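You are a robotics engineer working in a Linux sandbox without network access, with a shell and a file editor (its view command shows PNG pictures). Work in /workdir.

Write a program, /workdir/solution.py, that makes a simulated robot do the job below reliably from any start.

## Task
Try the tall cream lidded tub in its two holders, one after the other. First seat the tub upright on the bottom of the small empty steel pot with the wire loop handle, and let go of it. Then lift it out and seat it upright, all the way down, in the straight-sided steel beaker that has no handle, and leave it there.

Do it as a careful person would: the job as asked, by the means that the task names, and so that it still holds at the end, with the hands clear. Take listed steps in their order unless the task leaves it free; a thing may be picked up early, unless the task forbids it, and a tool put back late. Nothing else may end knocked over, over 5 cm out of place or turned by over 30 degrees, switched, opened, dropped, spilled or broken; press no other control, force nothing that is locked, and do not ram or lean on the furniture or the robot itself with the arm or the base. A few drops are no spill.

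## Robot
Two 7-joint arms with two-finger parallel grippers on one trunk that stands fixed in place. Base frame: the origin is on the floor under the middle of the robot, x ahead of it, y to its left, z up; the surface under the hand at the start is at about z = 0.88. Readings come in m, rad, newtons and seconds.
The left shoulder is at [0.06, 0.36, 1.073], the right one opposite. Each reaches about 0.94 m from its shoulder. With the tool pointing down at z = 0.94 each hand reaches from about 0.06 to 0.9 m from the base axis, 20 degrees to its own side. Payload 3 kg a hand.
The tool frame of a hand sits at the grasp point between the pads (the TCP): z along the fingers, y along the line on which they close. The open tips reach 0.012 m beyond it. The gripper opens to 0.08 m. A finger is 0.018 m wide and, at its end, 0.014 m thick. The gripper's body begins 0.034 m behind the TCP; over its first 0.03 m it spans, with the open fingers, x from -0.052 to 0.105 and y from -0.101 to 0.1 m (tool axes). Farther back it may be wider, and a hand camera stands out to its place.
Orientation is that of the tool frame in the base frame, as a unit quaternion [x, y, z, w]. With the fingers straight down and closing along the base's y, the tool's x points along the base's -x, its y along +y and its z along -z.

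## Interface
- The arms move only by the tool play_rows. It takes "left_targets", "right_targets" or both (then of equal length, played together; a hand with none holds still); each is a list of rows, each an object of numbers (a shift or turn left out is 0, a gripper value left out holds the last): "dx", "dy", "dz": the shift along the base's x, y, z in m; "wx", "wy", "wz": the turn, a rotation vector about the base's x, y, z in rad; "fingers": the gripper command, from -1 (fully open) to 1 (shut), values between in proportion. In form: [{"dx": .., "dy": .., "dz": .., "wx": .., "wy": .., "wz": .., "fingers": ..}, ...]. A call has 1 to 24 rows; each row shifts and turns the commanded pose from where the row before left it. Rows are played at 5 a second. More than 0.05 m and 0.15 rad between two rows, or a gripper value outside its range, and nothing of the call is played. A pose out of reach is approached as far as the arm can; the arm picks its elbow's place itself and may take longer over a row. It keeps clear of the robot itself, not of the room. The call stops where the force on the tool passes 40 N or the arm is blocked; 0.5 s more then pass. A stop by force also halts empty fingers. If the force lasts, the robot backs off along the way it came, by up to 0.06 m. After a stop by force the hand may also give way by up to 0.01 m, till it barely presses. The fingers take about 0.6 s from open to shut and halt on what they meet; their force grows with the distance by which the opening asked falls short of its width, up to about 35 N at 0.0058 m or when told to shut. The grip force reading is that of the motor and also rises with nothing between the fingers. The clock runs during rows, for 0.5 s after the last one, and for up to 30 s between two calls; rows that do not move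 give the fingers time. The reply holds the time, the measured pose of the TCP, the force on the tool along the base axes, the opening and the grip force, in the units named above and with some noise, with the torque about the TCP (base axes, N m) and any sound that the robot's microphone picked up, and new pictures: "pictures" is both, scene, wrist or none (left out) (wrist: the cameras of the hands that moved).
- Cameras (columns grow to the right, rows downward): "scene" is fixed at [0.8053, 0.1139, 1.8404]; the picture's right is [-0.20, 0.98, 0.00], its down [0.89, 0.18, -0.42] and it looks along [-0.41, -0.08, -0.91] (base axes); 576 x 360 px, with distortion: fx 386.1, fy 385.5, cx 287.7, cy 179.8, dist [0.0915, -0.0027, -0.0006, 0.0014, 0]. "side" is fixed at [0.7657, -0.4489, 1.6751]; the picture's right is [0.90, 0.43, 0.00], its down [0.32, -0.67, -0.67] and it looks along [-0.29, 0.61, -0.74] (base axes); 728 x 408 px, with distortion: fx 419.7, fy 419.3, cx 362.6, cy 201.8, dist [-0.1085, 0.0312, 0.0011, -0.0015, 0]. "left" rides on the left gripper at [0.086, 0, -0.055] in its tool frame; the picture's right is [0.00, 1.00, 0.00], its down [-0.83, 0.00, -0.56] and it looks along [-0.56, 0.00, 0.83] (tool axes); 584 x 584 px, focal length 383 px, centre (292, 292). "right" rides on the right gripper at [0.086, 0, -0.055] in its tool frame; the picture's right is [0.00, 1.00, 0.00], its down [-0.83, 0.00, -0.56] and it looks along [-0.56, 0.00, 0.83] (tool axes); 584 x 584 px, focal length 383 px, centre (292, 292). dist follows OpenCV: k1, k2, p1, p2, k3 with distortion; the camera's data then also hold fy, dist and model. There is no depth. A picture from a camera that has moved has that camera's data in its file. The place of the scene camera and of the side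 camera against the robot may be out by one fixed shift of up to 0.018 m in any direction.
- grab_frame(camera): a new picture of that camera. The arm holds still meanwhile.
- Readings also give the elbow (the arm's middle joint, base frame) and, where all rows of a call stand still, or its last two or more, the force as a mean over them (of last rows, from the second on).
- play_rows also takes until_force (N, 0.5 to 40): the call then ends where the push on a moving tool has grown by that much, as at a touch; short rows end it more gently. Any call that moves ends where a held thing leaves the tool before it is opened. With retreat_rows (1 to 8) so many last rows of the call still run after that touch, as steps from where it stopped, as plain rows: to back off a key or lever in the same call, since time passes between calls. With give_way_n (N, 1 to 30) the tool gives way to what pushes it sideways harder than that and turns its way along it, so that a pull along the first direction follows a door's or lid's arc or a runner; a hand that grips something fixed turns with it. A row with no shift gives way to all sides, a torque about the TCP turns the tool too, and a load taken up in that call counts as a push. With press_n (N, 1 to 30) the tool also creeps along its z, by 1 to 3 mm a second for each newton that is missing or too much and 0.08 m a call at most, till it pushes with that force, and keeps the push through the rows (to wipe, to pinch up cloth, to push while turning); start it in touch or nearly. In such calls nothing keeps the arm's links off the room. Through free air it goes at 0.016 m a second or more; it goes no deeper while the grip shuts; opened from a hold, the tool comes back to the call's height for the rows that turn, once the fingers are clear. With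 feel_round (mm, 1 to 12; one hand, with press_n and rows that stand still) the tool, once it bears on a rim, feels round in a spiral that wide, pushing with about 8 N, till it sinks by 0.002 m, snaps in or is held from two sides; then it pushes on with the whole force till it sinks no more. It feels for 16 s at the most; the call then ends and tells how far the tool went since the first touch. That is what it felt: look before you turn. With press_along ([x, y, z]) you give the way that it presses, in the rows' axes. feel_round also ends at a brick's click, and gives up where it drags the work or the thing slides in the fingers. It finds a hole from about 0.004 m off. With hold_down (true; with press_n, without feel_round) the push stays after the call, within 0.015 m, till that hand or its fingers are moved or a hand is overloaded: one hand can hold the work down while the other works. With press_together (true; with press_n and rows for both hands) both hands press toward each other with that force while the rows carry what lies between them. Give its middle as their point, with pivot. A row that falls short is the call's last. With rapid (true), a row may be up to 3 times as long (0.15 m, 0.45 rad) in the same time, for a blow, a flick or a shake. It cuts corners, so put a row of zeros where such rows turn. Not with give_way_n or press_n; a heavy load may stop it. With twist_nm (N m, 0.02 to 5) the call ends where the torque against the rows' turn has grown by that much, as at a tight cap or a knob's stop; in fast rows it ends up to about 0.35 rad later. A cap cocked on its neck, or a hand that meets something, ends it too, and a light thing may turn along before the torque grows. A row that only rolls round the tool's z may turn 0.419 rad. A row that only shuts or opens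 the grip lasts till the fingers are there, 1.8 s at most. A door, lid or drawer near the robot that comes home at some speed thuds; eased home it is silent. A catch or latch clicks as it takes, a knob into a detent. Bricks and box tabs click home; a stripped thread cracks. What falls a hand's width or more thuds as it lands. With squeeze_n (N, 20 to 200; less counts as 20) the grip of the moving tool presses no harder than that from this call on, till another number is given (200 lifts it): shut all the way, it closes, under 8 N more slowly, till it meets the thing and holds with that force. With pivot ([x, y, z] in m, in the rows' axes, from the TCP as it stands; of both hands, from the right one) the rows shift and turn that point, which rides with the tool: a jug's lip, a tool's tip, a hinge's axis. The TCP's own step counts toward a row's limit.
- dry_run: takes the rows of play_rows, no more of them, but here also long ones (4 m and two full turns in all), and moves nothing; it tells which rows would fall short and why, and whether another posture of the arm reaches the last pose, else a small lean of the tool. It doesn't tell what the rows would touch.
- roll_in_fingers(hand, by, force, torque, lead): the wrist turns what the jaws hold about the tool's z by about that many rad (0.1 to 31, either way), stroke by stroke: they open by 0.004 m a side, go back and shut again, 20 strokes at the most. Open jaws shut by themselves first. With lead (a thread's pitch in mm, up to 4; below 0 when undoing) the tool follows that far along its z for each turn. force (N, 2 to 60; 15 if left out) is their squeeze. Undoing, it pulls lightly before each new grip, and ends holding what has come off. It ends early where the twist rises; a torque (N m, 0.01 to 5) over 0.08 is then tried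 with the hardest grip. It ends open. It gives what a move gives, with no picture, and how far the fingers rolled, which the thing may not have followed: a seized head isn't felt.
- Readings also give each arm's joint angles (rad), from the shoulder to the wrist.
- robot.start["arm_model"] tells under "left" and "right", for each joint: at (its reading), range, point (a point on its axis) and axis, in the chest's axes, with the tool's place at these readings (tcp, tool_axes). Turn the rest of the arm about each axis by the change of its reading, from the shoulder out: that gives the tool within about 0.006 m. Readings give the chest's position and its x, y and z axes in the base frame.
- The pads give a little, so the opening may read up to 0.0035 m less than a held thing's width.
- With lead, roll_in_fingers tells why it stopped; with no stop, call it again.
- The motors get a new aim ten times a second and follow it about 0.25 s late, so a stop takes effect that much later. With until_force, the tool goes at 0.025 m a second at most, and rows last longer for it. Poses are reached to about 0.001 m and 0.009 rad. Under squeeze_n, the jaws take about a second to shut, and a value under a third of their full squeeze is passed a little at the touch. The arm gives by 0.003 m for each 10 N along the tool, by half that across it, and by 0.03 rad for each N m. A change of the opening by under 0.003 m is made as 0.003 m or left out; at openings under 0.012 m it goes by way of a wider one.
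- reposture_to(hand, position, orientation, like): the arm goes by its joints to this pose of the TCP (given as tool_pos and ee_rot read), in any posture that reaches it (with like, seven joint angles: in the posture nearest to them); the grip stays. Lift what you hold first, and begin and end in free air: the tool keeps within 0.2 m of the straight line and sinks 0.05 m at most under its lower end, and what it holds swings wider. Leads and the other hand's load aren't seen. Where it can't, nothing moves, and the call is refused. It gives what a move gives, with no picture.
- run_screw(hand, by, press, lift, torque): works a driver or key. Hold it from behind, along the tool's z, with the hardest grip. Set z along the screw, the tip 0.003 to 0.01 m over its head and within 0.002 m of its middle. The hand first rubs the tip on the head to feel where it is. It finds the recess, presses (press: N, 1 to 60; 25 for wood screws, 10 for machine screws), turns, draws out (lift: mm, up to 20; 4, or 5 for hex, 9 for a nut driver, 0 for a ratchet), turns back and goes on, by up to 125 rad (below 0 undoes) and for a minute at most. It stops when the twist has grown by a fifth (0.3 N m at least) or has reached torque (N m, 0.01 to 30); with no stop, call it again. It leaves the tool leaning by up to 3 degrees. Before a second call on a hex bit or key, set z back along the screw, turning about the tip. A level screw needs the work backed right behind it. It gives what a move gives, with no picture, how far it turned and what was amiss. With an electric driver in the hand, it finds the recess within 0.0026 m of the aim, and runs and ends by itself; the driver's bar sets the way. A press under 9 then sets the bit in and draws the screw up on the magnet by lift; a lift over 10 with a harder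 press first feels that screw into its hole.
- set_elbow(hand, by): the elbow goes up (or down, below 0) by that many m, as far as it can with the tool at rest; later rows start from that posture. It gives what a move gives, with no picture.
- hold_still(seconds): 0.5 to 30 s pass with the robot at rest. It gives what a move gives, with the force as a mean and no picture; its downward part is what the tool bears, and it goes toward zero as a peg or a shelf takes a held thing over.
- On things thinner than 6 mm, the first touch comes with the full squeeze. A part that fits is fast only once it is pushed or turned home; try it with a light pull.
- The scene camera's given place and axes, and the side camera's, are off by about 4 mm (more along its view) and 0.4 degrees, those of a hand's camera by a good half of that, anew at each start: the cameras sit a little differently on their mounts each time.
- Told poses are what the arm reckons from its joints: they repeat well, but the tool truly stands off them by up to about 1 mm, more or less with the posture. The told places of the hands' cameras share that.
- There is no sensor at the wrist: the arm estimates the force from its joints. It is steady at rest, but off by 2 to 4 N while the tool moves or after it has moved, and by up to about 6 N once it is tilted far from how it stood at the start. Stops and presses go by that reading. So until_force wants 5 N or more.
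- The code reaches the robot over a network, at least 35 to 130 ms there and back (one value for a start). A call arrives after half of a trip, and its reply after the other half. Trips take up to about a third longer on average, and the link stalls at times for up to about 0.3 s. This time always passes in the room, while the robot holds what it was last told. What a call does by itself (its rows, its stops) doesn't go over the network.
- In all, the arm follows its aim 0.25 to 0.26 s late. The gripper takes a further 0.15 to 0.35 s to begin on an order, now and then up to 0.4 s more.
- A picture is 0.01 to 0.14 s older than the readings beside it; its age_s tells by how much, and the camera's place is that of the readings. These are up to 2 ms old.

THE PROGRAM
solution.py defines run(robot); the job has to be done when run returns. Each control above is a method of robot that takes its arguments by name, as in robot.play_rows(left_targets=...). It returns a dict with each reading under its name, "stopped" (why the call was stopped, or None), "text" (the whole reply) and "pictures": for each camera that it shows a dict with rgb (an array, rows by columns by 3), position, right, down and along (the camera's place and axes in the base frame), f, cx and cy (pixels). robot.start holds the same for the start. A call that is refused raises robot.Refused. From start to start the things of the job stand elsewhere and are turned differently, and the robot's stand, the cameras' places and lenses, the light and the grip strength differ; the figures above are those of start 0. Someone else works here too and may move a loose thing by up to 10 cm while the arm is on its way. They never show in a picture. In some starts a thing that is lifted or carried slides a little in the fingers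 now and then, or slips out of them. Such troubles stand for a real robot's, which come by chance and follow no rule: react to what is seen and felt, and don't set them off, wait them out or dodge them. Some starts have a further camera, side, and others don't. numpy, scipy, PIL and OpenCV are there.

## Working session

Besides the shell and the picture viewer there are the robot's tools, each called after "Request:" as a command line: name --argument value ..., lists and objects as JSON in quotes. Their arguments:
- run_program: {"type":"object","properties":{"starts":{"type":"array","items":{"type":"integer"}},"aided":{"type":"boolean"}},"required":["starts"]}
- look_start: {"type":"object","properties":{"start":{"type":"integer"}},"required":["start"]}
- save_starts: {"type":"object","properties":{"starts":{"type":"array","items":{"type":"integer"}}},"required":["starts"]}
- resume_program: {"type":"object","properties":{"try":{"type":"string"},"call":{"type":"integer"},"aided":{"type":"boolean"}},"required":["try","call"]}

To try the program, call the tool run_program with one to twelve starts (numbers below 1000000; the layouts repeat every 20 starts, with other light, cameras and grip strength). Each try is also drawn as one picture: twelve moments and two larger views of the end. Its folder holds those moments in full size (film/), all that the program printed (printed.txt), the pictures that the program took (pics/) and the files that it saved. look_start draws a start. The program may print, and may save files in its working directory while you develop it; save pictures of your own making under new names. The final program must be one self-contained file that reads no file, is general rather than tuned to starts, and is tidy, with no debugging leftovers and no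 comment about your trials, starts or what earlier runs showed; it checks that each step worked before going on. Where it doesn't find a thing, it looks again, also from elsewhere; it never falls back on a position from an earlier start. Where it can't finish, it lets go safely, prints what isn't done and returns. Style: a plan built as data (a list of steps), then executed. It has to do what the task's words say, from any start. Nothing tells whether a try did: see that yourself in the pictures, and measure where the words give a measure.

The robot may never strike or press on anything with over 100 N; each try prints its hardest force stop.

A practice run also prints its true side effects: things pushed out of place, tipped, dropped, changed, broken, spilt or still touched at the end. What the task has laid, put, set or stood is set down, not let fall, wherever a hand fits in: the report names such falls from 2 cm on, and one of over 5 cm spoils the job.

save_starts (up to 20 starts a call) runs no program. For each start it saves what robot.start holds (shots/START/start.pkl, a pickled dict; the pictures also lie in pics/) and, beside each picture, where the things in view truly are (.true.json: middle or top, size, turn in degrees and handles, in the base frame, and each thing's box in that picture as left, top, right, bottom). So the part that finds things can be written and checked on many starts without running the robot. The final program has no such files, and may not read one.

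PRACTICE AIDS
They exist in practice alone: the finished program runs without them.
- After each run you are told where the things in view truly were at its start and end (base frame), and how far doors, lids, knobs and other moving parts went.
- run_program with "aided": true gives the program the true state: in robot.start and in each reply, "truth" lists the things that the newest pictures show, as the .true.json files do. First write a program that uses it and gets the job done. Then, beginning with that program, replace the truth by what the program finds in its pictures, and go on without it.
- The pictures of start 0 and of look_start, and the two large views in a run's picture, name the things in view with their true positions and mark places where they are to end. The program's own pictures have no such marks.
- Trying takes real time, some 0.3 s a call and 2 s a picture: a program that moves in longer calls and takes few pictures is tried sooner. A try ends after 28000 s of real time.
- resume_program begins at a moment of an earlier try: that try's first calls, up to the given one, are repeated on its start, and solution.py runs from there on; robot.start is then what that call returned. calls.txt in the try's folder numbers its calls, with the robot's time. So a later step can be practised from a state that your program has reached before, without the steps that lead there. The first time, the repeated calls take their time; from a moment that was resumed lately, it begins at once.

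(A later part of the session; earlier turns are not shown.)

Request:
run_program --starts '[27,22,31,36]' --aided true

```text
start 27: the program ran to its end; ended at 161 s after 92 calls; force stops 0; side effects: none; picture: runs/013_start27/film.png
truly, at the start (base frame, m): tall tub middle [0.538, -0.296, 0.941], turned -113.0 degrees; melting pot top [0.746, 0.118, 0.884], turned 111.0 degrees; steel beaker top [0.658, -0.146, 0.884], turned 107.0 degrees; tall tub lid middle [0.538, -0.296, 1.001], turned -113.0 degrees; melting pot middle [0.73, 0.159, 0.909], turned 111.0 degrees; dye bottle cap middle [0.859, 0.229, 0.932], turned 125.0 degrees; fragrance bottle cap middle [0.874, 0.294, 0.964], turned 100.0 degrees; clean paper cup middle [0.734, 0.36, 0.916], turned -158.0 degrees; fragrance bottle cap middle [0.862, 0.322, 0.964], turned 100.0 degrees; dye bottle cap middle [0.864, 0.264, 0.932], turned 56.0 degrees; dye bottle cap middle [0.887, 0.231, 0.932], turned 91.0 degrees; dye bottle middle [0.859, 0.229, 0.91], turned 125.0 degrees; flower glass middle [0.877, 0.173, 0.913], turned 101.0 degrees; dye bottle cap middle [0.887, 0.252, 0.932], turned 128.0 degrees; used wick tab middle [0.913, 0.065, 0.958], turned 90.0 degrees; flower glass middle [0.879, 0.115, 0.913], turned 113.0 degrees
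truly, at the end (base frame, m): tall tub middle [0.487, -0.164, 0.912], turned -157.0 degrees; melting pot top [0.746, 0.118, 0.884], turned 111.0 degrees; steel beaker top [0.658, -0.146, 0.884], turned 107.0 degrees; fan blades middle [0.446, 0.924, 1.1], turned to 0.0 degrees (shut 0.0, open 360.0)
truly, parts that move: fan blades turns from 0 (shut) to 360 (open) degrees: 0 at the start, 0 to 0 on the way, 0 at the end; lamp key slides from 0 (shut) to 2 (open) mm: -0 at the start, -0 to -0 on the way, -0 at the end; dial turns from 0 (shut) to 355 (open) degrees: 0 at the start, 0 to 0 on the way, 0 at the end; kitchen scale tare button slides from 0 (shut) to 2 (open) mm: -0 at the start, -0 to -0 on the way, -0 at the end
FAULT (27, [('slack', '', (-0.57, 1))])
Could not have the tub within one arm's reach of the pot: the tub has slipped out of the fingers.
Could not find the tub and the pot: no standing tub is to be seen.
Could not find the tub and the pot: no standing tub is to be seen.
Not done: find the tub and the pot; have the tub within one arm's reach of the pot; take the tub; seat the tub on the bottom of the pot; let go of the tub in the pot; find the tub and the beaker; have the tub within one arm's reach of the beaker; take the tub again; seat the tub all the way down in the beaker; let go of the tub in the beaker; move the hand clear.
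v v v v | r0.00 t92 t96 cal(-0.5,1.6,-5.2) t95 h83/25/0 SLACK(0.0627) v v v v v v v v v v v v v v v v

start 22: the program ran to its end; ended at 122 s after 89 calls; force stops 0; side effects: none; picture: runs/013_start22/film.png
truly, at the start (base frame, m): tall tub middle [0.483, -0.154, 0.941], turned 106.0 degrees; melting pot top [0.555, 0.121, 0.884], turned 68.0 degrees; steel beaker top [0.488, -0.02, 0.884], turned 79.0 degrees; melting pot middle [0.571, 0.162, 0.909], turned 68.0 degrees; tall tub lid middle [0.483, -0.154, 1.001], turned 106.0 degrees; steel beaker middle [0.488, -0.02, 0.917], turned 79.0 degrees; clean paper cup middle [0.684, 0.36, 0.916], turned -158.0 degrees; dye bottle cap middle [0.809, 0.229, 0.932], turned 125.0 degrees; fragrance bottle cap middle [0.824, 0.293, 0.964], turned 100.0 degrees; fragrance bottle cap middle [0.812, 0.322, 0.964], turned 100.0 degrees; dial middle [0.695, -0.4, 0.928], turned to 0.0 degrees (shut 0.0, open 355.0); dye bottle cap middle [0.814, 0.264, 0.932], turned 56.0 degrees; dye bottle cap middle [0.837, 0.23, 0.932], turned 91.0 degrees; dye bottle middle [0.809, 0.229, 0.91], turned 125.0 degrees; dye bottle cap middle [0.837, 0.252, 0.932], turned 128.0 degrees; flower glass middle [0.827, 0.173, 0.913], turned 101.0 degrees
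truly, at the end (base frame, m): tall tub middle [0.488, -0.02, 0.957], turned 114.0 degrees; melting pot top [0.555, 0.121, 0.884], turned 67.0 degrees
truly, parts that move: dial turns from 0 (shut) to 355 (open) degrees: 0 at the start, 0 to 0 on the way, 0 at the end; lamp key slides from 0 (shut) to 2 (open) mm: -0 at the start, -0 to -0 on the way, -0 at the end
FAULT (22, [('late', 'pot', (0.0, 0.1)), ('late', 'beaker', (0.0, -0.1))])
Done: the tub stood in the pot, and now stands in the beaker.
v v | l0.00 t84 t93 cal(1.0,-2.5,-3.5) t87 h81/25/0 h80/25/0 h77/25/0 p94 h80/25/0 p96 h76/25/0 SIT-NO(25 4.5,-3.9) h79/25/0 p82 h79/25/0 p94 h77/25/0 SIT(84 0.3,0.3) t91 SIT(96 0.7,0.0) | l0.00 t89 h79/25/0 h67/15/0 h71/15/1 b81 h65/15/1 h71/15/0 b85 h69/15/0 b85 h71/15/0 b83 h69/15/0 SIT(82 1.0,0.3) t85 SIT(85 1.5,0.9)

start 31: the program ran to its end; ended at 93 s after 71 calls; force stops 0; side effects: none; picture: runs/013_start31/film.png
truly, at the start (base frame, m): tall tub middle [0.39, -0.057, 0.941], turned 15.0 degrees; melting pot top [0.377, 0.184, 0.884], turned 90.0 degrees; steel beaker top [0.54, 0.197, 0.884], turned -149.0 degrees; clean paper cup middle [0.634, 0.36, 0.916], turned -158.0 degrees; steel beaker middle [0.54, 0.197, 0.917], turned -149.0 degrees; fragrance bottle cap middle [0.762, 0.322, 0.964], turned 100.0 degrees; lamp key middle [0.72, -0.165, 0.94], slid to -0.0 (shut 0.0, open 0.002); fragrance bottle cap middle [0.774, 0.294, 0.964], turned 100.0 degrees; tall tub lid middle [0.39, -0.057, 1.001], turned 15.0 degrees; melting pot middle [0.377, 0.228, 0.909], turned 90.0 degrees; dye bottle cap middle [0.764, 0.264, 0.932], turned 56.0 degrees; fragrance bottle middle [0.762, 0.322, 0.926], turned 100.0 degrees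; candle wick middle [0.747, 0.36, 0.916], turned 90.0 degrees; candle wick middle [0.749, 0.346, 0.916], turned 90.0 degrees; candle wick middle [0.748, 0.374, 0.916], turned 90.0 degrees; candle wick middle [0.746, 0.388, 0.916], turned 90.0 degrees
truly, at the end (base frame, m): tall tub middle [0.54, 0.197, 0.957], turned 47.0 degrees; melting pot top [0.377, 0.184, 0.884], turned 90.0 degrees
truly, parts that move: lamp key slides from 0 (shut) to 2 (open) mm: -0 at the start, -0 to -0 on the way, -0 at the end; dial turns from 0 (shut) to 355 (open) degrees: 0 at the start, 0 to 0 on the way, 0 at the end
FAULT (31, [('belief', 'tub', (0.1, 0)), ('belief', 'pot', (0.03, -0.09)), ('belief', 'beaker', (-0.03, -0.09))])
Done: the tub stood in the pot, and now stands in the beaker.
v v | l0.00 t74 t85 t91 cal(3.6,-3.2,-1.8) t91 h93/25/0 h77/14/0 h77/14/1 p93 h76/15/0 p90 h76/15/0 SIT(96 1.1,-0.5) t92 SIT(92 0.5,0.2) | l0.00 t94 h89/25/0 h85/25/0 h85/26/0 b92 h88/25/0 b87 h85/26/0 SIT(82 0.7,0.3) t79 SIT(83 0.6,0.3)

start 36: the program ran to its end; ended at 92 s after 72 calls; force stops 0; side effects: none; picture: runs/013_start36/film.png
truly, at the start (base frame, m): tall tub middle [0.442, -0.031, 0.941], turned 25.0 degrees; melting pot top [0.599, 0.104, 0.884], turned 22.0 degrees; steel beaker top [0.606, -0.07, 0.884], turned -11.0 degrees; tall tub lid middle [0.442, -0.031, 1.001], turned 25.0 degrees; lamp key middle [0.77, -0.214, 0.94], slid to -0.0 (shut 0.0, open 0.002); dial middle [0.695, -0.45, 0.928], turned to 0.0 degrees (shut 0.0, open 355.0); dome lamp middle [0.809, -0.221, 0.913], turned 102.0 degrees; steel beaker middle [0.606, -0.07, 0.917], turned -11.0 degrees; kitchen timer middle [0.695, -0.45, 0.897], turned -90.0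 degrees; melting pot middle [0.64, 0.121, 0.909], turned 22.0 degrees; chopstick middle [0.872, -0.067, 0.975], turned 150.0 degrees; cut wick end middle [0.865, -0.08, 0.957], turned 97.0 degrees; cut wick end middle [0.851, -0.045, 0.957], turned 131.0 degrees; chopstick middle [0.882, -0.058, 0.974], turned 152.0 degrees; charging lead middle [0.851, -0.335, 0.882]; cut wick end middle [0.891, -0.084, 0.957], turned -95.0 degrees
truly, at the end (base frame, m): tall tub middle [0.613, -0.07, 0.957], turned 38.0 degrees; melting pot top [0.599, 0.104, 0.884], turned 22.0 degrees; steel beaker top [0.613, -0.07, 0.884], turned -8.0 degrees
truly, parts that move: lamp key slides from 0 (shut) to 2 (open) mm: -0 at the start, -0 to -0 on the way, -0 at the end; dial turns from 0 (shut) to 355 (open) degrees: 0 at the start, 0 to 0 on the way, 0 at the end; fan blades turns from 0 (shut) to 360 (open) degrees: 0 at the start, 0 to 0 on the way, 0 at the end
FAULT (36, [('belief', 'tub', (-0.1, 0)), ('late', 'beaker', (0.007, 0))])
  MOVED steel beaker [0.007 0.    0.   ] 79.0
Done: the tub stood in the pot, and now stands in the beaker.
v v | l0.00 t94 t88 t95 cal(-1.5,0.6,-1.3) t96 h88/26/0 h76/15/0 h75/15/0 p96 h76/15/0 p97 h76/15/0 SIT(82 0.3,-0.1) t90 SIT(96 1.4,-0.2) | l0.00 t90 h82/25/0 h74/15/0 h75/15/0 b87 h74/15/0 b77 h71/15/0 SIT(78 0.1,-0.0) t86 SIT(87 0.8,0.6)
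```

```bash
cd /workdir && ls -la && cat build.py && cat ctl.py
```

```text
total 224
drwxr-xr-x  7 agent agent  4096 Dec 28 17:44 .
drwxr-xr-x 22 root  root   4096 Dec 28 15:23 ..
-rw-r--r--  1 agent agent  6172 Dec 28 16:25 aided.py
-rw-r--r--  1 agent agent   428 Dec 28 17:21 build.py
-rw-r--r--  1 agent agent 17909 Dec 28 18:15 ctl.py
-rw-r--r--  1 agent agent   992 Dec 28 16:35 data.py
drwxr-xr-x  2 agent agent  4096 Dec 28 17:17 dbg
-rw-r--r--  1 agent agent  2743 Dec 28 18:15 dev.py
-rw-r--r--  1 agent agent  2352 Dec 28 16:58 ev.py
-rw-r--r--  1 agent agent  1069 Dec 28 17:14 ev2.py
-rw-r--r--  1 agent agent   822 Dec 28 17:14 ev3.py
-rw-r--r--  1 agent agent  1737 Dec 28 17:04 ev4.py
-rw-r--r--  1 agent agent   867 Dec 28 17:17 ev5.py
-rw-r--r--  1 agent agent  2233 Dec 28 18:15 fault.py
-rw-r--r--  1 agent agent  3834 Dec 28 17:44 fnd.py
-rw-r--r--  1 agent agent  2106 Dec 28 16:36 geo.py
-rw-r--r--  1 agent agent  3266 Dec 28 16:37 geo2.py
-rw-r--r--  1 agent agent  1950 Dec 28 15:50 lib0.py
-rw-r--r--  1 agent agent  2032 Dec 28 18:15 mkfault.py
-rw-r--r--  1 agent agent   550 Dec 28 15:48 mont.py
drwxr-xr-x  2 agent agent  4096 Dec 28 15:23 pics
-rw-r--r--  1 agent agent  1236 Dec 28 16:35 prof.py
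drwxr-xr-x 50 agent agent  4096 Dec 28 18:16 runs
-rw-r--r--  1 agent agent   864 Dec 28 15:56 sheet.py
drwxr-xr-x 42 agent agent  4096 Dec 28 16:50 shots
-rw-r--r--  1 agent agent 38970 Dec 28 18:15 solution.py
drwxr-xr-x  3 agent agent  4096 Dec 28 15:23 start0
-rw-r--r--  1 agent agent   923 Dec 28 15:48 summ.py
-rw-r--r--  1 agent agent   961 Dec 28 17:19 t1.py
-rw-r--r--  1 agent agent  1707 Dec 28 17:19 t10.py
-rw-r--r--  1 agent agent  1196 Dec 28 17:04 t2.py
-rw-r--r--  1 agent agent   715 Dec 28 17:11 t3.py
-rw-r--r--  1 agent agent   721 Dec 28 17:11 t4.py
-rw-r--r--  1 agent agent   690 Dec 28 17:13 t5.py
-rw-r--r--  1 agent agent  1072 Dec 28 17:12 t6.py
-rw-r--r--  1 agent agent   889 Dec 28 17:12 t7.py
-rw-r--r--  1 agent agent  1364 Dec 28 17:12 t8.py
-rw-r--r--  1 agent agent  1116 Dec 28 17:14 t9.py
-rw-r--r--  1 agent agent 12082 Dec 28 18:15 vis.py
-rw-r--r--  1 agent agent   592 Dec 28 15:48 zoom.py
import sys
head='''"""Seats the tall tub in the steel pot, lets go, then lifts it out and seats it in the steel beaker.

The things are found with the hands' cameras, by laying their round outlines on a picture's edges.
"""
'''
s=head+open('vis.py').read().rstrip()+'\n'+''.join(open(f).read().split('\n',1)[1].rstrip()+'\n' for f in('fnd.py','ctl.py'))
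for f in sys.argv[1:]: s+=open(f).read()
open('solution.py','w').write(s)
from fnd import *


# ---------------------------------------------------------------- the arms

OPEN, LOOSE, SHUT = -1.0, -0.62, 1.0
TRAVEL_Z = 1.09         # the TCP's height at which fingers and tub pass over all on the table
UPRIGHT_REACH = 0.745   # from the shoulder, seen from above, with the fingers straight down
LEANS = (0.0, 0.13, 0.26)   # a hand that leans ahead reaches farther, but holds less surely
LIGHT_N, PLAIN_N, FIRM_N = 6.0, 8.0, 10.0   # pushes that count as a touch
ROW_KEYS = ("dx", "dy", "dz", "wx", "wy", "wz")


class Setback(Exception):
    """A step did not work out."""


@dataclass
class Pose:
    position: np.ndarray
    turn: Rot

    def way_to(self, other):
        return np.append(other.position - self.position, (other.turn * self.turn.inv()).as_rotvec())

    def to_base(self, thing):
        return Placed(thing.shape, self.position + self.turn.apply(thing.top), self.turn.apply(thing.axis))

    def to_tool(self, thing):
        back = self.turn.inv()
        return Placed(thing.shape, back.apply(thing.top - self.position), back.apply(thing.axis))


def pointing_down(heading, lean=0.0):
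    """Fingers down, the camera behind them as seen along the heading, their tips leaning ahead."""
    return Rot.from_euler("ZY", [heading, np.pi - lean])


def grip_depth(lean):
    """How far under the lid's top the TCP goes: pads below the lid, palm clear above it."""
    return 0.025 - 0.015 * lean


def as_row(way):
    return dict(zip(ROW_KEYS, map(float, way)))


class Arm:
    """One arm with its gripper and its camera."""

    def __init__(self, robot, side):
        self.robot, self.side = robot, side
        self.sign = 1 if side == "left" else -1
        self.shoulder = np.array([0.06, 0.36 * self.sign])
        self.reading = robot.start
        self.camera_shift = np.zeros(3)     # from the camera's told place to its true one, in tool axes
        self.calibrated = False
        self.load = None                    # the held tub, in the tool frame

    @property
    def pose(self):
        return Pose(np.array(self.reading[self.side + "_tool_pos"]),
                    Rot.from_quat(self.reading[self.side + "_ee_rot"]))

    @property
    def tub(self):
        return self.pose.to_base(self.load)

    def heading_to(self, point):
        return np.arctan2(*(point[:2] - self.shoulder)[::-1])

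    def over(self, point, height, lean):
        return Pose(np.append(point[:2], height), pointing_down(self.heading_to(point), lean))

    def stretch(self, *points):
        return max(apart(self.shoulder, point) for point in points)

    def least_lean(self, *points):
        """The least lean of the hand with which the arm gets over all these points."""
        for lean in LEANS:
            poses = [self.pose] + [self.over(point, TRAVEL_Z + 0.015, lean) for point in points]
            rows = [as_row(a.way_to(b)) for a, b in zip(poses, poses[1:])]
            if "every row" in self.robot.dry_run(**{self.side + "_targets": rows})["text"]:
                return lean
        raise Setback(f"the {self.side} arm does not reach that far")

    def play(self, rows, **options):
        """Plays the rows. Returns why they were stopped, or None."""
        self.reading = self.robot.play_rows(**{self.side + "_targets": rows}, **options)
        return self.reading["stopped"]

    def go(self, way, step, **options):
        count = int(max(np.linalg.norm(way[:3]) / step, np.linalg.norm(way[3:]) / 0.13)) + 1
        for done in range(0, count, 24):
            stopped = self.play([as_row(way / count)] * min(24, count - done), **options)
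            if stopped:
                return stopped
        return None

    def move(self, goal, step=0.04):
        for _ in range(2):
            stopped = self.go(self.pose.way_to(goal), step)
            if stopped:
                raise Setback(f"the {self.side} arm was stopped: {stopped}")
            miss = self.pose.way_to(goal)
            if np.linalg.norm(miss[:3]) < 0.004 and np.linalg.norm(miss[3:]) < 0.03:
                return
        raise Setback(f"the {self.side} arm does not reach {goal.position.round(2)}")

    def sink(self, depth, step, force=PLAIN_N):
        """Goes straight down by the depth, or till it touches. Returns whether it touched."""
        return bool(self.go(np.append(-depth * UP, np.zeros(3)), step, until_force=force))

    def rise(self):
        pose = self.pose
        if pose.position[2] < TRAVEL_Z - 0.005:
            self.move(Pose(np.append(pose.position[:2], TRAVEL_Z), pose.turn), step=0.02)

    def park(self):
        place = Pose(np.array([0.3, 0.55 * self.sign, 1.25]), pointing_down(0.3 * self.sign))
        if apart(self.pose.position, place.position) > 0.02:
            self.rise()
            self.move(place)

    def grip(self, fingers):
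        self.play([{"fingers": fingers}, {}])

    def holds_tub(self):
        """Whether the fingers are shut on something as wide as the tub; a slack grip is renewed."""
        if self.reading[self.side + "_gripper_force"] < 10:
            self.grip(SHUT)
        return 0.054 < self.reading[self.side + "_width"] < 0.066

    def look(self):
        """Lets the arm settle, so that its reading and the picture belong together."""
        self.play([{}])
        picture = self.robot.grab_frame(camera=self.side)["pictures"][self.side]
        return View(picture, self.pose.turn.apply(self.camera_shift))

    def tub_at_fingers(self, view, expected):
        pose = self.pose
        return find_held(view, expected, pose.position, pose.turn.apply([0, 1, 0]))

    def look_past_load(self, holder=None):
        """Looks how the tub lies in the hand now, in the holder if one is given.

        Returns the view, and the tub if it shows.
        """
        if not self.holds_tub():
            raise Setback("the tub has slipped out of the fingers")
        view = self.look()
        view.blocker = holder
        tub = self.tub_at_fingers(view, self.tub)
        if tub:
            self.load = self.pose.to_tool(tub)
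        view.blocker = self.tub
        return view, tub

    def carry(self, point, height=0.11):
        """Brings the held tub upright over the point, with its foot that high over the table."""
        turn = Rot.align_vectors([UP], [self.tub.axis])[0] * self.pose.turn
        fingers = turn.apply([0, 1, 0])
        turn = Rot.from_euler("z", self.heading_to(point) - np.arctan2(-fingers[0], fingers[1])) * turn
        self.move(Pose(np.append(point[:2], TABLE_Z + height) - turn.apply(self.load.foot), turn), step=0.025)

    def lower_load(self, level, force):
        """Lowers the tub toward that height over the table, till it touches. Returns whether it did."""
        return self.sink(self.tub.foot[2] - TABLE_Z - level + 0.008, 0.005, force)

    def release(self):
        """Opens and rises. Where the lid has come to lie on the pads, they first drop clear of it."""
        slid = 0.021 - (self.tub.top[2] - self.pose.position[2])
        self.grip(LOOSE)
        self.load = None
        if slid > 0.003:
            self.sink(slid, 0.005)
        self.grip(OPEN)
        self.rise()


# ---------------------------------------------------------------- the job

VIEWPOINTS = ((0.53, 0.21, 1.32), (0.63, 0.12, 1.24), (0.6, 0.4, 1.24), (0.45, 0.1, 1.24))  # left; mirrored


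class Job:
    def __init__(self, robot):
        self.arms = Arm(robot, "left"), Arm(robot, "right")
        self.arm = self.arms[0]     # the one at work
        self.things = {}            # for each shape, where it was last seen standing

    def other(self, arm):
        return self.arms[arm is self.arms[0]]

    def nearest_arm(self, *points):
        return min(self.arms, key=lambda arm: arm.stretch(*points))

    def holder_round(self, tub):
        holders = (self.things.get(shape) for shape in (POT, BEAKER))
        return next((holder for holder in holders if holder and apart(holder.top, tub.top) < 0.03), None)

    # -- looking

    def find(self, view, shape, centre, half):
        taken = [self.things[POT].top] if shape is BEAKER and POT in self.things else []
        return find(view, shape, centre, half, taken)

    def sight(self, view, shape):
        """Finds the thing afresh near where it was. Returns it, or None."""
        thing = self.find(view, shape, self.things[shape].top, (0.13, 0.13))
        if support_of(thing) < SURE:
            return None
        self.things[shape] = thing
        return thing

    def look_over_table(self, arm, point):
        if apart(self.other(arm).pose.position, point) < 0.4:
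            self.other(arm).park()
        arm.move(Pose(point, pointing_down(0.0, -0.17)))
        view = arm.look()
        for shape in (TUB, POT, BEAKER):
            thing = self.find(view, shape, (0.58, 0.0), (0.28, 0.6))
            if support_of(thing) > support_of(self.things.get(shape)):
                self.things[shape] = thing

    def home_in(self, pose_for):
        """Goes to a pose that depends on the tub's place, till the tub is seen to be there."""
        for _ in range(3):
            before = self.things[TUB]
            self.arm.move(pose_for(before.top))
            tub = self.sight(self.arm.look(), TUB)
            if not tub:
                raise Setback("the tub is not where it was")
            if apart(tub.top, before.top) < 0.02:
                return tub
        raise Setback("the tub does not stay in one place")

    def calibrate(self, lean):
        """Sees the tub twice with a quarter roll between, which tells how far off the camera sits."""
        arm, slopes, seen = self.arm, [], []
        for roll in (np.pi / 2, 0.0):
            turn = pointing_down(arm.heading_to(self.things[TUB].top), lean) * Rot.from_euler("z", roll)
            tub = self.home_in(lambda top: Pose(top - turn.apply([0, 0, 0.14]), turn))
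            holder = self.holder_round(tub)
            slopes.append(np.hstack([np.eye(3)[:, :2], -arm.pose.turn.as_matrix()]))
            seen.append(tub.top - UP * (TABLE_Z + TUB.height + (holder.shape.seat if holder else 0.0)))
        shift = arm.camera_shift + np.linalg.lstsq(np.vstack(slopes), np.hstack(seen), rcond=None)[0][2:]
        if np.linalg.norm(shift) > 0.014:
            raise Setback("two looks at the tub do not agree")
        arm.camera_shift, arm.calibrated = shift, True

    def look_round_for(self, holder):
        """Looks from either side, past the held tub, for a holder that has left its place."""
        arm, point = self.arm, self.things[holder].top
        ahead = unit(np.append(point[:2] - arm.shoulder, 0.0))
        for side in (arm.sign, -arm.sign):
            arm.carry(point + 0.14 * side * np.cross(UP, ahead) - 0.05 * ahead, 0.22)
            if self.sight(arm.look_past_load()[0], holder):
                return
        raise Setback(f"the {holder.name} is not where it was")

    def sits_in(self, view, tub, holder):
        """Whether the view shows the tub upright and all the way down in the holder."""
        view.blocker = tub
        shifts = grid(span(0.006, 0.001), span(0.006, 0.001), [0.0])
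        seen = fit(view, shifted_to_edges(view, self.things[holder], shifts), range(2))
        return (seen.support > LIKELY and apart(seen.top, tub.top) < 0.008 and tub.tilt < 0.06
                and abs(tub.foot[2] - TABLE_Z - holder.seat) < 0.003)

    # -- handling

    def pick_up(self, arm, goal):
        """Lifts the tub with that arm, in a grip in which it can also set it down at the goal."""
        self.arm = arm
        self.other(arm).park()
        lean = arm.least_lean(self.things[TUB].top, goal)
        if not arm.calibrated:
            self.calibrate(lean)
        tub = self.home_in(lambda top: arm.over(top, top[2] + 0.05, lean))
        arm.move(arm.over(tub.top, tub.top[2] + 0.03, lean))
        if arm.sink(arm.pose.position[2] - tub.top[2] + grip_depth(lean), 0.01):
            raise Setback("the hand touched something on its way down")
        view = arm.look()
        view.blocker = self.holder_round(tub)
        tub = arm.tub_at_fingers(view, tub)
        if not tub or apart(tub.top, arm.pose.position) > 0.006:
            raise Setback("the tub is not between the fingers")
        arm.grip(SHUT)
        if not arm.holds_tub():
            raise Setback("the fingers did not shut on the tub")
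        arm.load = arm.pose.to_tool(tub)
        arm.rise()
        arm.look_past_load()

    def line_up(self, holder):
        """Brings the tub upright over the holder, till one picture shows the two in line."""
        for _ in range(7):
            self.arm.carry(self.things[holder].top)
            view, tub = self.arm.look_past_load()
            seen = self.sight(view, holder)
            if not seen:
                self.look_round_for(holder)
            elif tub and apart(seen.top, tub.foot) < 0.0012 and tub.tilt < 0.015:
                return
        raise Setback(f"the tub does not come in line with the {holder.name}")

    def room_for_tub(self):
        """A bare spot of the table that both arms reach; failing that, where the tub last stood."""
        for side in (0.0, 0.12, -0.12):
            self.arm.carry(TABLE_MIDDLE + (0.06, side, 0.0), 0.25)
            spot = bare_spot(self.arm.look_past_load()[0])
            if spot is not None:
                return spot
        return self.things[TUB].foot

    def set_aside(self):
        arm = self.arm
        arm.rise()
        arm.carry(self.room_for_tub())
        arm.lower_load(0.0, FIRM_N)
        arm.look_past_load()
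        self.things[TUB] = arm.tub
        arm.release()

    def recover(self):
        """Gets back to empty hands in free air, and forgets what it knew."""
        arm = self.arm
        if arm.load and arm.holds_tub():
            self.set_aside()
        else:
            arm.grip(OPEN)
            arm.rise()
        arm.load, arm.calibrated = None, False
        self.things.clear()

    # -- the steps of the plan

    def survey(self, holder):
        """Looks from one pair of viewpoints after another till the tub and the holder are known."""
        for x, y, z in VIEWPOINTS:
            if all(support_of(self.things.get(shape)) >= SURE for shape in (TUB, holder)):
                return
            for arm in self.arms:
                self.look_over_table(arm, np.array([x, y * arm.sign, z]))
        for shape in (TUB, holder):
            if shape not in self.things:
                raise Setback(f"no standing {shape.name} is to be seen")

    def bring_in_reach(self, holder):
        """Where no one arm reaches both tub and holder, stands the tub at the table's middle."""
        tub, goal = self.things[TUB].top, self.things[holder].top
        taker, placer = self.nearest_arm(tub), self.nearest_arm(goal)
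        if taker is not placer and min(taker.stretch(tub, goal), placer.stretch(tub)) > UPRIGHT_REACH:
            self.pick_up(taker, TABLE_MIDDLE)
            self.set_aside()

    def take_tub(self, holder):
        goal = self.things[holder].top
        self.pick_up(self.nearest_arm(self.things[TUB].top, goal), goal)

    def seat_tub(self, holder):
        for force in (LIGHT_N, PLAIN_N, FIRM_N):
            self.line_up(holder)
            touched = self.arm.lower_load(holder.seat, force)
            view, tub = self.arm.look_past_load(self.things[holder])
            if touched and tub and self.sits_in(view, tub, holder):
                self.things[TUB] = tub
                return
            self.arm.rise()
        raise Setback(f"the tub does not go down to the bottom of the {holder.name}")

    def let_go(self, holder):
        self.arm.release()
        view = self.arm.look()
        tub = self.sight(view, TUB)
        if not tub or not self.sits_in(view, tub, holder):
            raise Setback(f"the tub does not stand in the {holder.name}")

    def stand_clear(self, _=None):
        self.arm.park()


# ---------------------------------------------------------------- the plan

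@dataclass(frozen=True)
class Step:
    text: str
    action: Callable
    holder: Shape = None
    tries: int = 4


PLAN = [
    Step("find the tub and the pot", Job.survey, POT, tries=2),
    Step("have the tub within one arm's reach of the pot", Job.bring_in_reach, POT),
    Step("take the tub", Job.take_tub, POT),
    Step("seat the tub on the bottom of the pot", Job.seat_tub, POT),
    Step("let go of the tub in the pot", Job.let_go, POT),
    Step("find the tub and the beaker", Job.survey, BEAKER, tries=2),
    Step("have the tub within one arm's reach of the beaker", Job.bring_in_reach, BEAKER),
    Step("take the tub again", Job.take_tub, BEAKER),
    Step("seat the tub all the way down in the beaker", Job.seat_tub, BEAKER),
    Step("let go of the tub in the beaker", Job.let_go, BEAKER),
    Step("move the hand clear", Job.stand_clear, tries=2),
]


def run(robot):
    """Works through the plan. After a setback it frees the hand and begins anew on that holder."""
    job, failures = Job(robot), Counter()
    index, upset = 0, False
    while index < len(PLAN) and all(failures[step] < step.tries for step in PLAN):
        step = PLAN[index]
        try:
            if upset:
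                job.recover()
            step.action(job, step.holder)
            index, upset = index + 1, False
        except (Setback, robot.Refused) as trouble:
            print(f"Could not {step.text}: {trouble}.")
            failures[step] += 1
            index, upset = [each.holder for each in PLAN].index(step.holder), True
    if index == len(PLAN):
        print("Done: the tub stood in the pot, and now stands in the beaker.")
        return
    try:
        job.recover()
        job.stand_clear()
    except (Setback, robot.Refused) as trouble:
        print(f"Could not free the hand: {trouble}.")
    print("Not done: " + "; ".join(step.text for step in PLAN[index:]) + ".")
```

```bash
cd /workdir && cat vis.py && cat fnd.py
```

```text
from collections import Counter
from dataclasses import dataclass
from typing import Callable

import cv2
import numpy as np
from scipy.spatial.transform import Rotation as Rot

TABLE_Z = 0.88
TABLE_MIDDLE = np.array([0.53, 0.0, TABLE_Z])
UP = np.array([0.0, 0.0, 1.0])


# ---------------------------------------------------------------- the things

@dataclass(frozen=True)
class Shape:
    """A round thing. Depths run down its axis from the middle of its top."""
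    name: str
    height: float
    rings: tuple        # its edges: (radius, depth, the part that shows)
    walls: tuple = ()   # its sides: (radius, depth) at the upper and at the lower end of each
    seat: float = 0.0   # how far over the table the tub's foot rests in it
    looks: tuple = ()   # the ranges of its top's lightness and warmth, and of its rim's shine

    @property
    def radius(self):
        return self.rings[0][0]


TUB = Shape("tub", 0.126,
            rings=((0.0337, 0.0, "top"), (0.0291, 0.0, "top"), (0.0277, 0.0024, "far"),
                   (0.0337, 0.0098, "near"), (0.0291, 0.126, "near")),
            walls=(((0.0343, 0.001), (0.0343, 0.0098)), ((0.0306, 0.0098), (0.0291, 0.126))),
            looks=((-0.2, 0.3), (0.08, 0.15), (-0.05, 0.2)))
POT = Shape("pot", 0.057, seat=0.004,
            rings=((0.0497, 0.0, "top"), (0.0446, 0.0024, "top")),
            looks=((-1.3, -0.5), (0.1, 0.28), (0.02, 0.5)))
BEAKER = Shape("beaker", 0.074, seat=0.016,
               rings=((0.0376, 0.0, "top"), (0.0342, 0.0577, "near")),
               walls=(((0.0376, 0.0), (0.0346, 0.057)),),
               looks=((-1.2, -0.65), (0.01, 0.075), (-0.05, 0.02)))


def unit(v):
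    return v / (np.linalg.norm(v, axis=-1, keepdims=True) + 1e-12)


def grid(*ranges):
    return np.stack(np.meshgrid(*ranges, indexing="ij"), axis=-1).reshape(-1, len(ranges))


def span(half, step):
    return np.arange(-half, half + step / 2, step)


def apart(a, b):
    """How far apart two points are, seen from above."""
    return np.linalg.norm(a[:2] - b[:2])


def wall_steps(wall):
    return np.linspace(*wall, 26 if wall[1][1] - wall[0][1] > 0.02 else 7)


@dataclass
class Placed:
    """A shape with the middle of its top and its axis (foot to top), in the base frame."""
    shape: Shape
    top: np.ndarray
    axis: np.ndarray
    support: float = 0.0    # the share of its outline that the picture bears out

    @property
    def foot(self):
        return self.top - self.shape.height * self.axis

    @property
    def tilt(self):
        return np.arccos(np.clip(self.axis[2], -1, 1))

    def spokes(self, eye, count=72):
        """Unit vectors all round the axis, the first of them toward the eye."""
        off = eye - self.top
        toward = unit(off - (off @ self.axis) * self.axis + 1e-9)
        turn = np.linspace(0, 2 * np.pi, count, endpoint=False)[:, None]
        return np.cos(turn) * toward + np.sin(turn) * np.cross(self.axis, toward)

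    def hides(self, eye, points, margin):
        """Which points the eye sees only through a slice of this thing, grown by the margin."""
        slices = np.vstack([(self.shape.radius, 0.0)] + [wall_steps(wall) for wall in self.shape.walls])
        radius, depth = slices.T[:, :, None]
        rays = points - eye
        part = ((self.top - eye) @ self.axis - depth) / (rays @ self.axis + 1e-9)
        off = eye + part[..., None] * rays - self.top + depth[..., None] * self.axis
        return np.any((part > 0) & (part < 0.99) & (np.linalg.norm(off, axis=-1) < radius + margin), axis=0)

    def outline(self, eye):
        """Points on the edges that the eye sees, and the edges' directions there."""
        spokes = self.spokes(eye)
        facing = spokes @ (eye - self.top)
        from_above = (eye - self.top) @ self.axis > 0
        points, tangents = [], []
        for radius, depth, part in self.shape.rings:
            ring = self.top - depth * self.axis + radius * spokes
            if part == "far":
                keep = (facing < 0) & from_above
            elif part == "top" and from_above:
                keep = np.ones(len(ring), bool)
            else:
                keep = (facing > radius) & ~self.hides(eye, ring, -0.0008)
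                if part == "top" and radius < self.shape.radius:
                    continue
            points.append(ring[keep])
            tangents.append(np.cross(self.axis, spokes[keep]))
        for wall in self.shape.walls if facing[0] > 1.1 * self.shape.radius else ():
            radius, depth = wall_steps(wall)[1:-1].T[:, :, None]
            cos = radius / facing[0]
            for side in (1, -1):
                out = cos * spokes[0] + side * np.sqrt(1 - cos ** 2) * np.cross(self.axis, spokes[0])
                line = self.top - depth * self.axis + radius * out
                keep = ~self.hides(eye, line, -0.0008)
                points.append(line[keep])
                tangents.append(np.tile(unit(line[-1] - line[0]), (keep.sum(), 1)))
        return np.concatenate(points), np.concatenate(tangents)


# ---------------------------------------------------------------- seeing

def blur(image, sigma):
    return cv2.GaussianBlur(image, (0, 0), sigma)


def sample(image, pixels):
    """The image's values at an array of (column, row) places."""
    places = pixels.reshape(-1, pixels.shape[-2], 2).astype(np.float32)
    values = cv2.remap(image, places, None, cv2.INTER_LINEAR, borderMode=cv2.BORDER_REPLICATE)
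    return values.reshape(pixels.shape[:-1] + image.shape[2:])


def edge_field(colour):
    """Edge strength times (cos, sin) of twice the edge's direction; soft shading counts little."""
    gx = cv2.Sobel(colour, cv2.CV_32F, 1, 0) / 8
    gy = cv2.Sobel(colour, cv2.CV_32F, 0, 1) / 8
    xx, yy, xy = (gx * gx).sum(2), (gy * gy).sum(2), (gx * gy).sum(2)
    scale = xx + yy + blur(xx + yy, 3.0) + 8.0
    return np.dstack([xx - yy, 2 * xy]) * (1.4 / scale[..., None])


class View:
    """One picture of a hand's camera, as log lightness, warmth and greenness, and its edges."""

    def __init__(self, picture, shift=0.0):
        self.eye = np.asarray(picture["position"], float) + shift
        self.axes = np.array([picture["right"], picture["down"], picture["along"]], float)
        self.focal = picture["f"]
        self.centre = np.array([picture["cx"], picture["cy"]]) - 0.5
        rgb = picture["rgb"].astype(np.float32) + 12
        self.size = np.array(rgb.shape[1::-1])
        red, green, blue = np.log(blur(rgb, 1.3)).transpose(2, 0, 1)
        light = np.log(blur(rgb.mean(2), 0.8))
        self.colour = np.dstack([light, red - blue, green - (red + blue) / 2])
        steps = np.abs(cv2.Sobel(self.colour, cv2.CV_32F, 1, 0) / 8)[light >= np.median(light)]
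        self.grain = np.maximum(1.5 * np.median(steps, axis=0), (0.003, 0.001, 0.001)).astype(np.float32)
        self.edges = edge_field(self.colour / self.grain)
        self.blocker = None     # a thing that stands in the way

    def project(self, points):
        local = (points - self.eye) @ self.axes.T
        return self.centre + self.focal * local[..., :2] / np.maximum(local[..., 2:], 1e-3)

    def inside(self, pixels):
        return np.all((pixels > 2) & (pixels < self.size - 3), axis=-1)

    def shows(self, points):
        seen = self.inside(self.project(points))
        return seen if self.blocker is None else seen & ~self.blocker.hides(self.eye, points, 0.001)

    def edge_across(self, pixels, normals):
        """How clear an edge the picture has across these normals at these pixels, up to about 1."""
        field = sample(self.edges, pixels)
        nx, ny = normals[..., 0], normals[..., 1]
        return (field[..., 0] * (nx * nx - ny * ny) + field[..., 1] * 2 * nx * ny) * self.inside(pixels)

    def outline(self, thing):
        """The thing's outline where it is in view: its points, and its normals in the picture."""
        points, tangents = thing.outline(self.eye)
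        keep = self.shows(points)
        along = unit(self.project(points + 1e-4 * tangents) - self.project(points))[keep]
        return points[keep], along[:, ::-1] * (-1, 1)

    def ring_colour(self, thing, radius):
        """The colours along a circle on the thing's top; NaN where it is out of view."""
        points = thing.top + radius * thing.spokes(self.eye)
        return np.where(self.shows(points)[:, None], sample(self.colour, self.project(points)), np.nan)


MIN_POINTS = 20


def shifted_to_edges(view, thing, shifts):
    """The thing, moved by that one of the shifts which lays its outline best on edges."""
    points, normals = view.outline(thing)
    if len(points) < MIN_POINTS:
        return thing
    score = view.edge_across(view.project(points + shifts[:, None]), normals).mean(1)
    return Placed(thing.shape, thing.top + shifts[np.argmax(score)], thing.axis, score.max())


def nearest_edges(view, pixels, normals, reach):
    """For each pixel the offset along its normal to the best edge near by, and that edge's strength."""
    part = span(1.4, 0.07)
    offsets = reach[:, None] * part
    strength = view.edge_across(pixels[:, None] + offsets[..., None] * normals[:, None], normals[:, None])
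    peak = (strength >= np.roll(strength, 1, 1)) & (strength >= np.roll(strength, -1, 1))
    peak[:, [0, -1]] = False
    strength = np.maximum(strength * peak, 0)
    best = np.arange(len(pixels)), np.argmax(strength * np.exp(-part ** 2 / 2), axis=1)
    return offsets[best], strength[best]


def fit(view, thing, free):
    """Pulls the outline onto the edges. free: which of x, y, z and the turns about them may change."""
    thing, free = Placed(thing.shape, thing.top.copy(), thing.axis.copy()), list(free)
    for wide in (4, 3, 2, 2, 1.5, 1.5):
        points, normals = view.outline(thing)
        if len(points) < MIN_POINTS:
            return thing
        pixels = view.project(points)
        slack = np.hypot(1, 0.0004 * view.focal / ((points - view.eye) @ view.axes[2]))
        offset, strength = nearest_edges(view, pixels, normals, wide * slack)
        moves = list(np.eye(3)) + [10 * np.cross(axis, points - thing.top) for axis in np.eye(3)]
        slope = np.stack([((view.project(points + 1e-4 * moves[i]) - pixels) * normals).sum(1) / 1e-4
                          for i in free], axis=1)
        step = np.zeros(6)
        for _ in range(4):
            miss = (offset - slope @ step[free]) / (0.4 * wide * slack)
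            weighed = slope.T * (strength / slack) ** 2 / (1 + miss ** 2)
            step[free] = np.linalg.solve(weighed @ slope + 1e4 * np.eye(len(free)), weighed @ offset)
        thing.top += step[:3]
        thing.axis = Rot.from_rotvec(10 * step[3:]).apply(thing.axis)
    thing.support = np.mean(np.minimum(strength / 0.8, 1) * (np.abs(offset) <= 1.25 * slack))
    return thing


def rim_places(view, shape, top_z, centre, half, count):
    """The places within half (x, y) of the centre where the picture is most like the shape's rim."""
    pitch, reach = 0.001, shape.radius + 0.004
    xs, ys = centre[0] + span(half[0] + reach, pitch), centre[1] + span(half[1] + reach, pitch)
    pixels = view.project(grid(xs, ys, [top_z])).reshape(len(xs), len(ys), 2)
    edges = edge_field(blur(sample(view.colour, pixels) / view.grain, 0.6)) * view.inside(pixels)[..., None]
    across, down = np.meshgrid(span(reach, pitch), span(reach, pitch))
    ring = sum(np.exp(-0.5 * ((np.hypot(across, down) - radius) / 0.0007) ** 2)
               for radius, _, part in shape.rings if part == "top")
    twice = 2 * np.arctan2(down, across)
    score = sum(cv2.filter2D(edges[..., i], -1, (ring * wave(twice) / ring.sum()).astype(np.float32),
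                             borderType=cv2.BORDER_CONSTANT) for i, wave in enumerate((np.cos, np.sin)))
    near = (np.abs(xs - centre[0]) <= half[0])[:, None] & (np.abs(ys - centre[1]) <= half[1])
    rows, columns = np.nonzero((score == cv2.dilate(score, np.ones((9, 9)))) & near & (score > 0.1))
    best = np.argsort(-score[rows, columns])[:count]
    return [np.array([xs[rows[i]], ys[columns[i]], top_z]) for i in best]
from vis import *


# ---------------------------------------------------------------- finding

LIKELY, SURE = 0.48, 0.62     # the support from which a find counts, and from which it is acted on


def table_colour(view):
    """The colour of the bare table: the lighter part of what shows of its middle."""
    points = TABLE_MIDDLE + grid(span(0.14, 0.01), span(0.5, 0.01), [0.0])
    colours = sample(view.colour, view.project(points))[view.shows(points)]
    if len(colours) < 50:
        colours = view.colour[::8, ::8].reshape(-1, 3)
    return np.median(colours[colours[:, 0] >= np.median(colours[:, 0])], axis=0)


def likeness(view, thing):
    """The thing's support, less for each way in which its looks are not those of its shape."""
    radius = thing.shape.radius
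    face = np.vstack([view.ring_colour(thing, part * radius) for part in (0.65, 0.75, 0.85)])
    rim = np.array([view.ring_colour(thing, radius + off)[:, 0] for off in np.linspace(-0.006, 0.003, 10)])
    shine = rim[1:-1].max(0) - np.maximum(rim[0], rim[-1])
    if np.isfinite(shine).mean() < 0.35 or np.isnan(face).all():
        return 0.0
    looks = np.append((np.nanmedian(face, axis=0) - table_colour(view))[:2], np.nanmedian(shine))
    return thing.support - np.abs(looks - np.clip(looks, *np.transpose(thing.shape.looks))) @ (0.5, 3, 2)


def find(view, shape, centre, half, taken=()):
    """The shape where it stands within half (x, y) of the centre and off the taken places, or None."""
    found = []
    for level in (0.0, POT.seat, BEAKER.seat) if shape is TUB else (0.0,):
        for place in rim_places(view, shape, TABLE_Z + level + shape.height, centre, half, 5):
            thing = fit(view, Placed(shape, place, UP), range(3))
            if thing.support < LIKELY or any(apart(thing.top, other) < 0.05 for other in taken):
                continue
            if abs(thing.top[2] - place[2]) < 0.06 * (view.eye[2] - place[2]):
                thing.support = likeness(view, thing)
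                found.append(thing)
    return max((thing for thing in found if thing.support >= LIKELY), key=support_of, default=None)


def support_of(thing):
    return thing.support if thing else 0.0


def find_held(view, expected, pivot, hinge):
    """The tub between the fingers, or None. It may have slid down, or swung about the hinge."""
    shifts = grid(span(0.005, 0.001), span(0.002, 0.001)) @ np.array([np.cross(hinge, expected.axis), hinge])
    turns = Rot.from_rotvec(span(0.36, 0.03)[:, None] * hinge)
    fits = []
    for slide in np.arange(-0.002, 0.015, 0.002):
        top = expected.top - slide * expected.axis - pivot
        swung = (Placed(TUB, pivot + turn.apply(top), turn.apply(expected.axis)) for turn in turns)
        fits.append(fit(view, max((shifted_to_edges(view, tub, shifts) for tub in swung), key=support_of),
                        range(6)))
    best = max(fits, key=lambda tub: (tub.support - 0.45) * len(view.outline(tub)[0]))
    return best if best.support >= LIKELY else None


def bare_spot(view):
    """The spot near the table's middle with the most room round it, or None."""
    pitch = 0.002
    xs, ys = span(0.17, pitch), span(0.27, pitch)
    bare = np.ones((len(xs), len(ys)), bool)
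    for height in (0.0, 0.06):
        points = (TABLE_MIDDLE + grid(xs, ys, [height])).reshape(len(xs), len(ys), 3)
        off = np.abs(sample(view.colour, view.project(points)) - table_colour(view))
        bare &= np.all(off < (0.35, 0.05, 0.04), axis=-1) & np.array([view.shows(line) for line in points])
    room = pitch * cv2.distanceTransform(np.pad(bare, 1).astype(np.uint8), cv2.DIST_L2, 5)[1:-1, 1:-1].ravel()
    spots = grid(xs, ys, [0.0])
    best = np.argmax(np.minimum(room, 0.06) - 0.05 * np.linalg.norm(spots, axis=1))
    return TABLE_MIDDLE + spots[best] if room[best] > 0.04 else None
```

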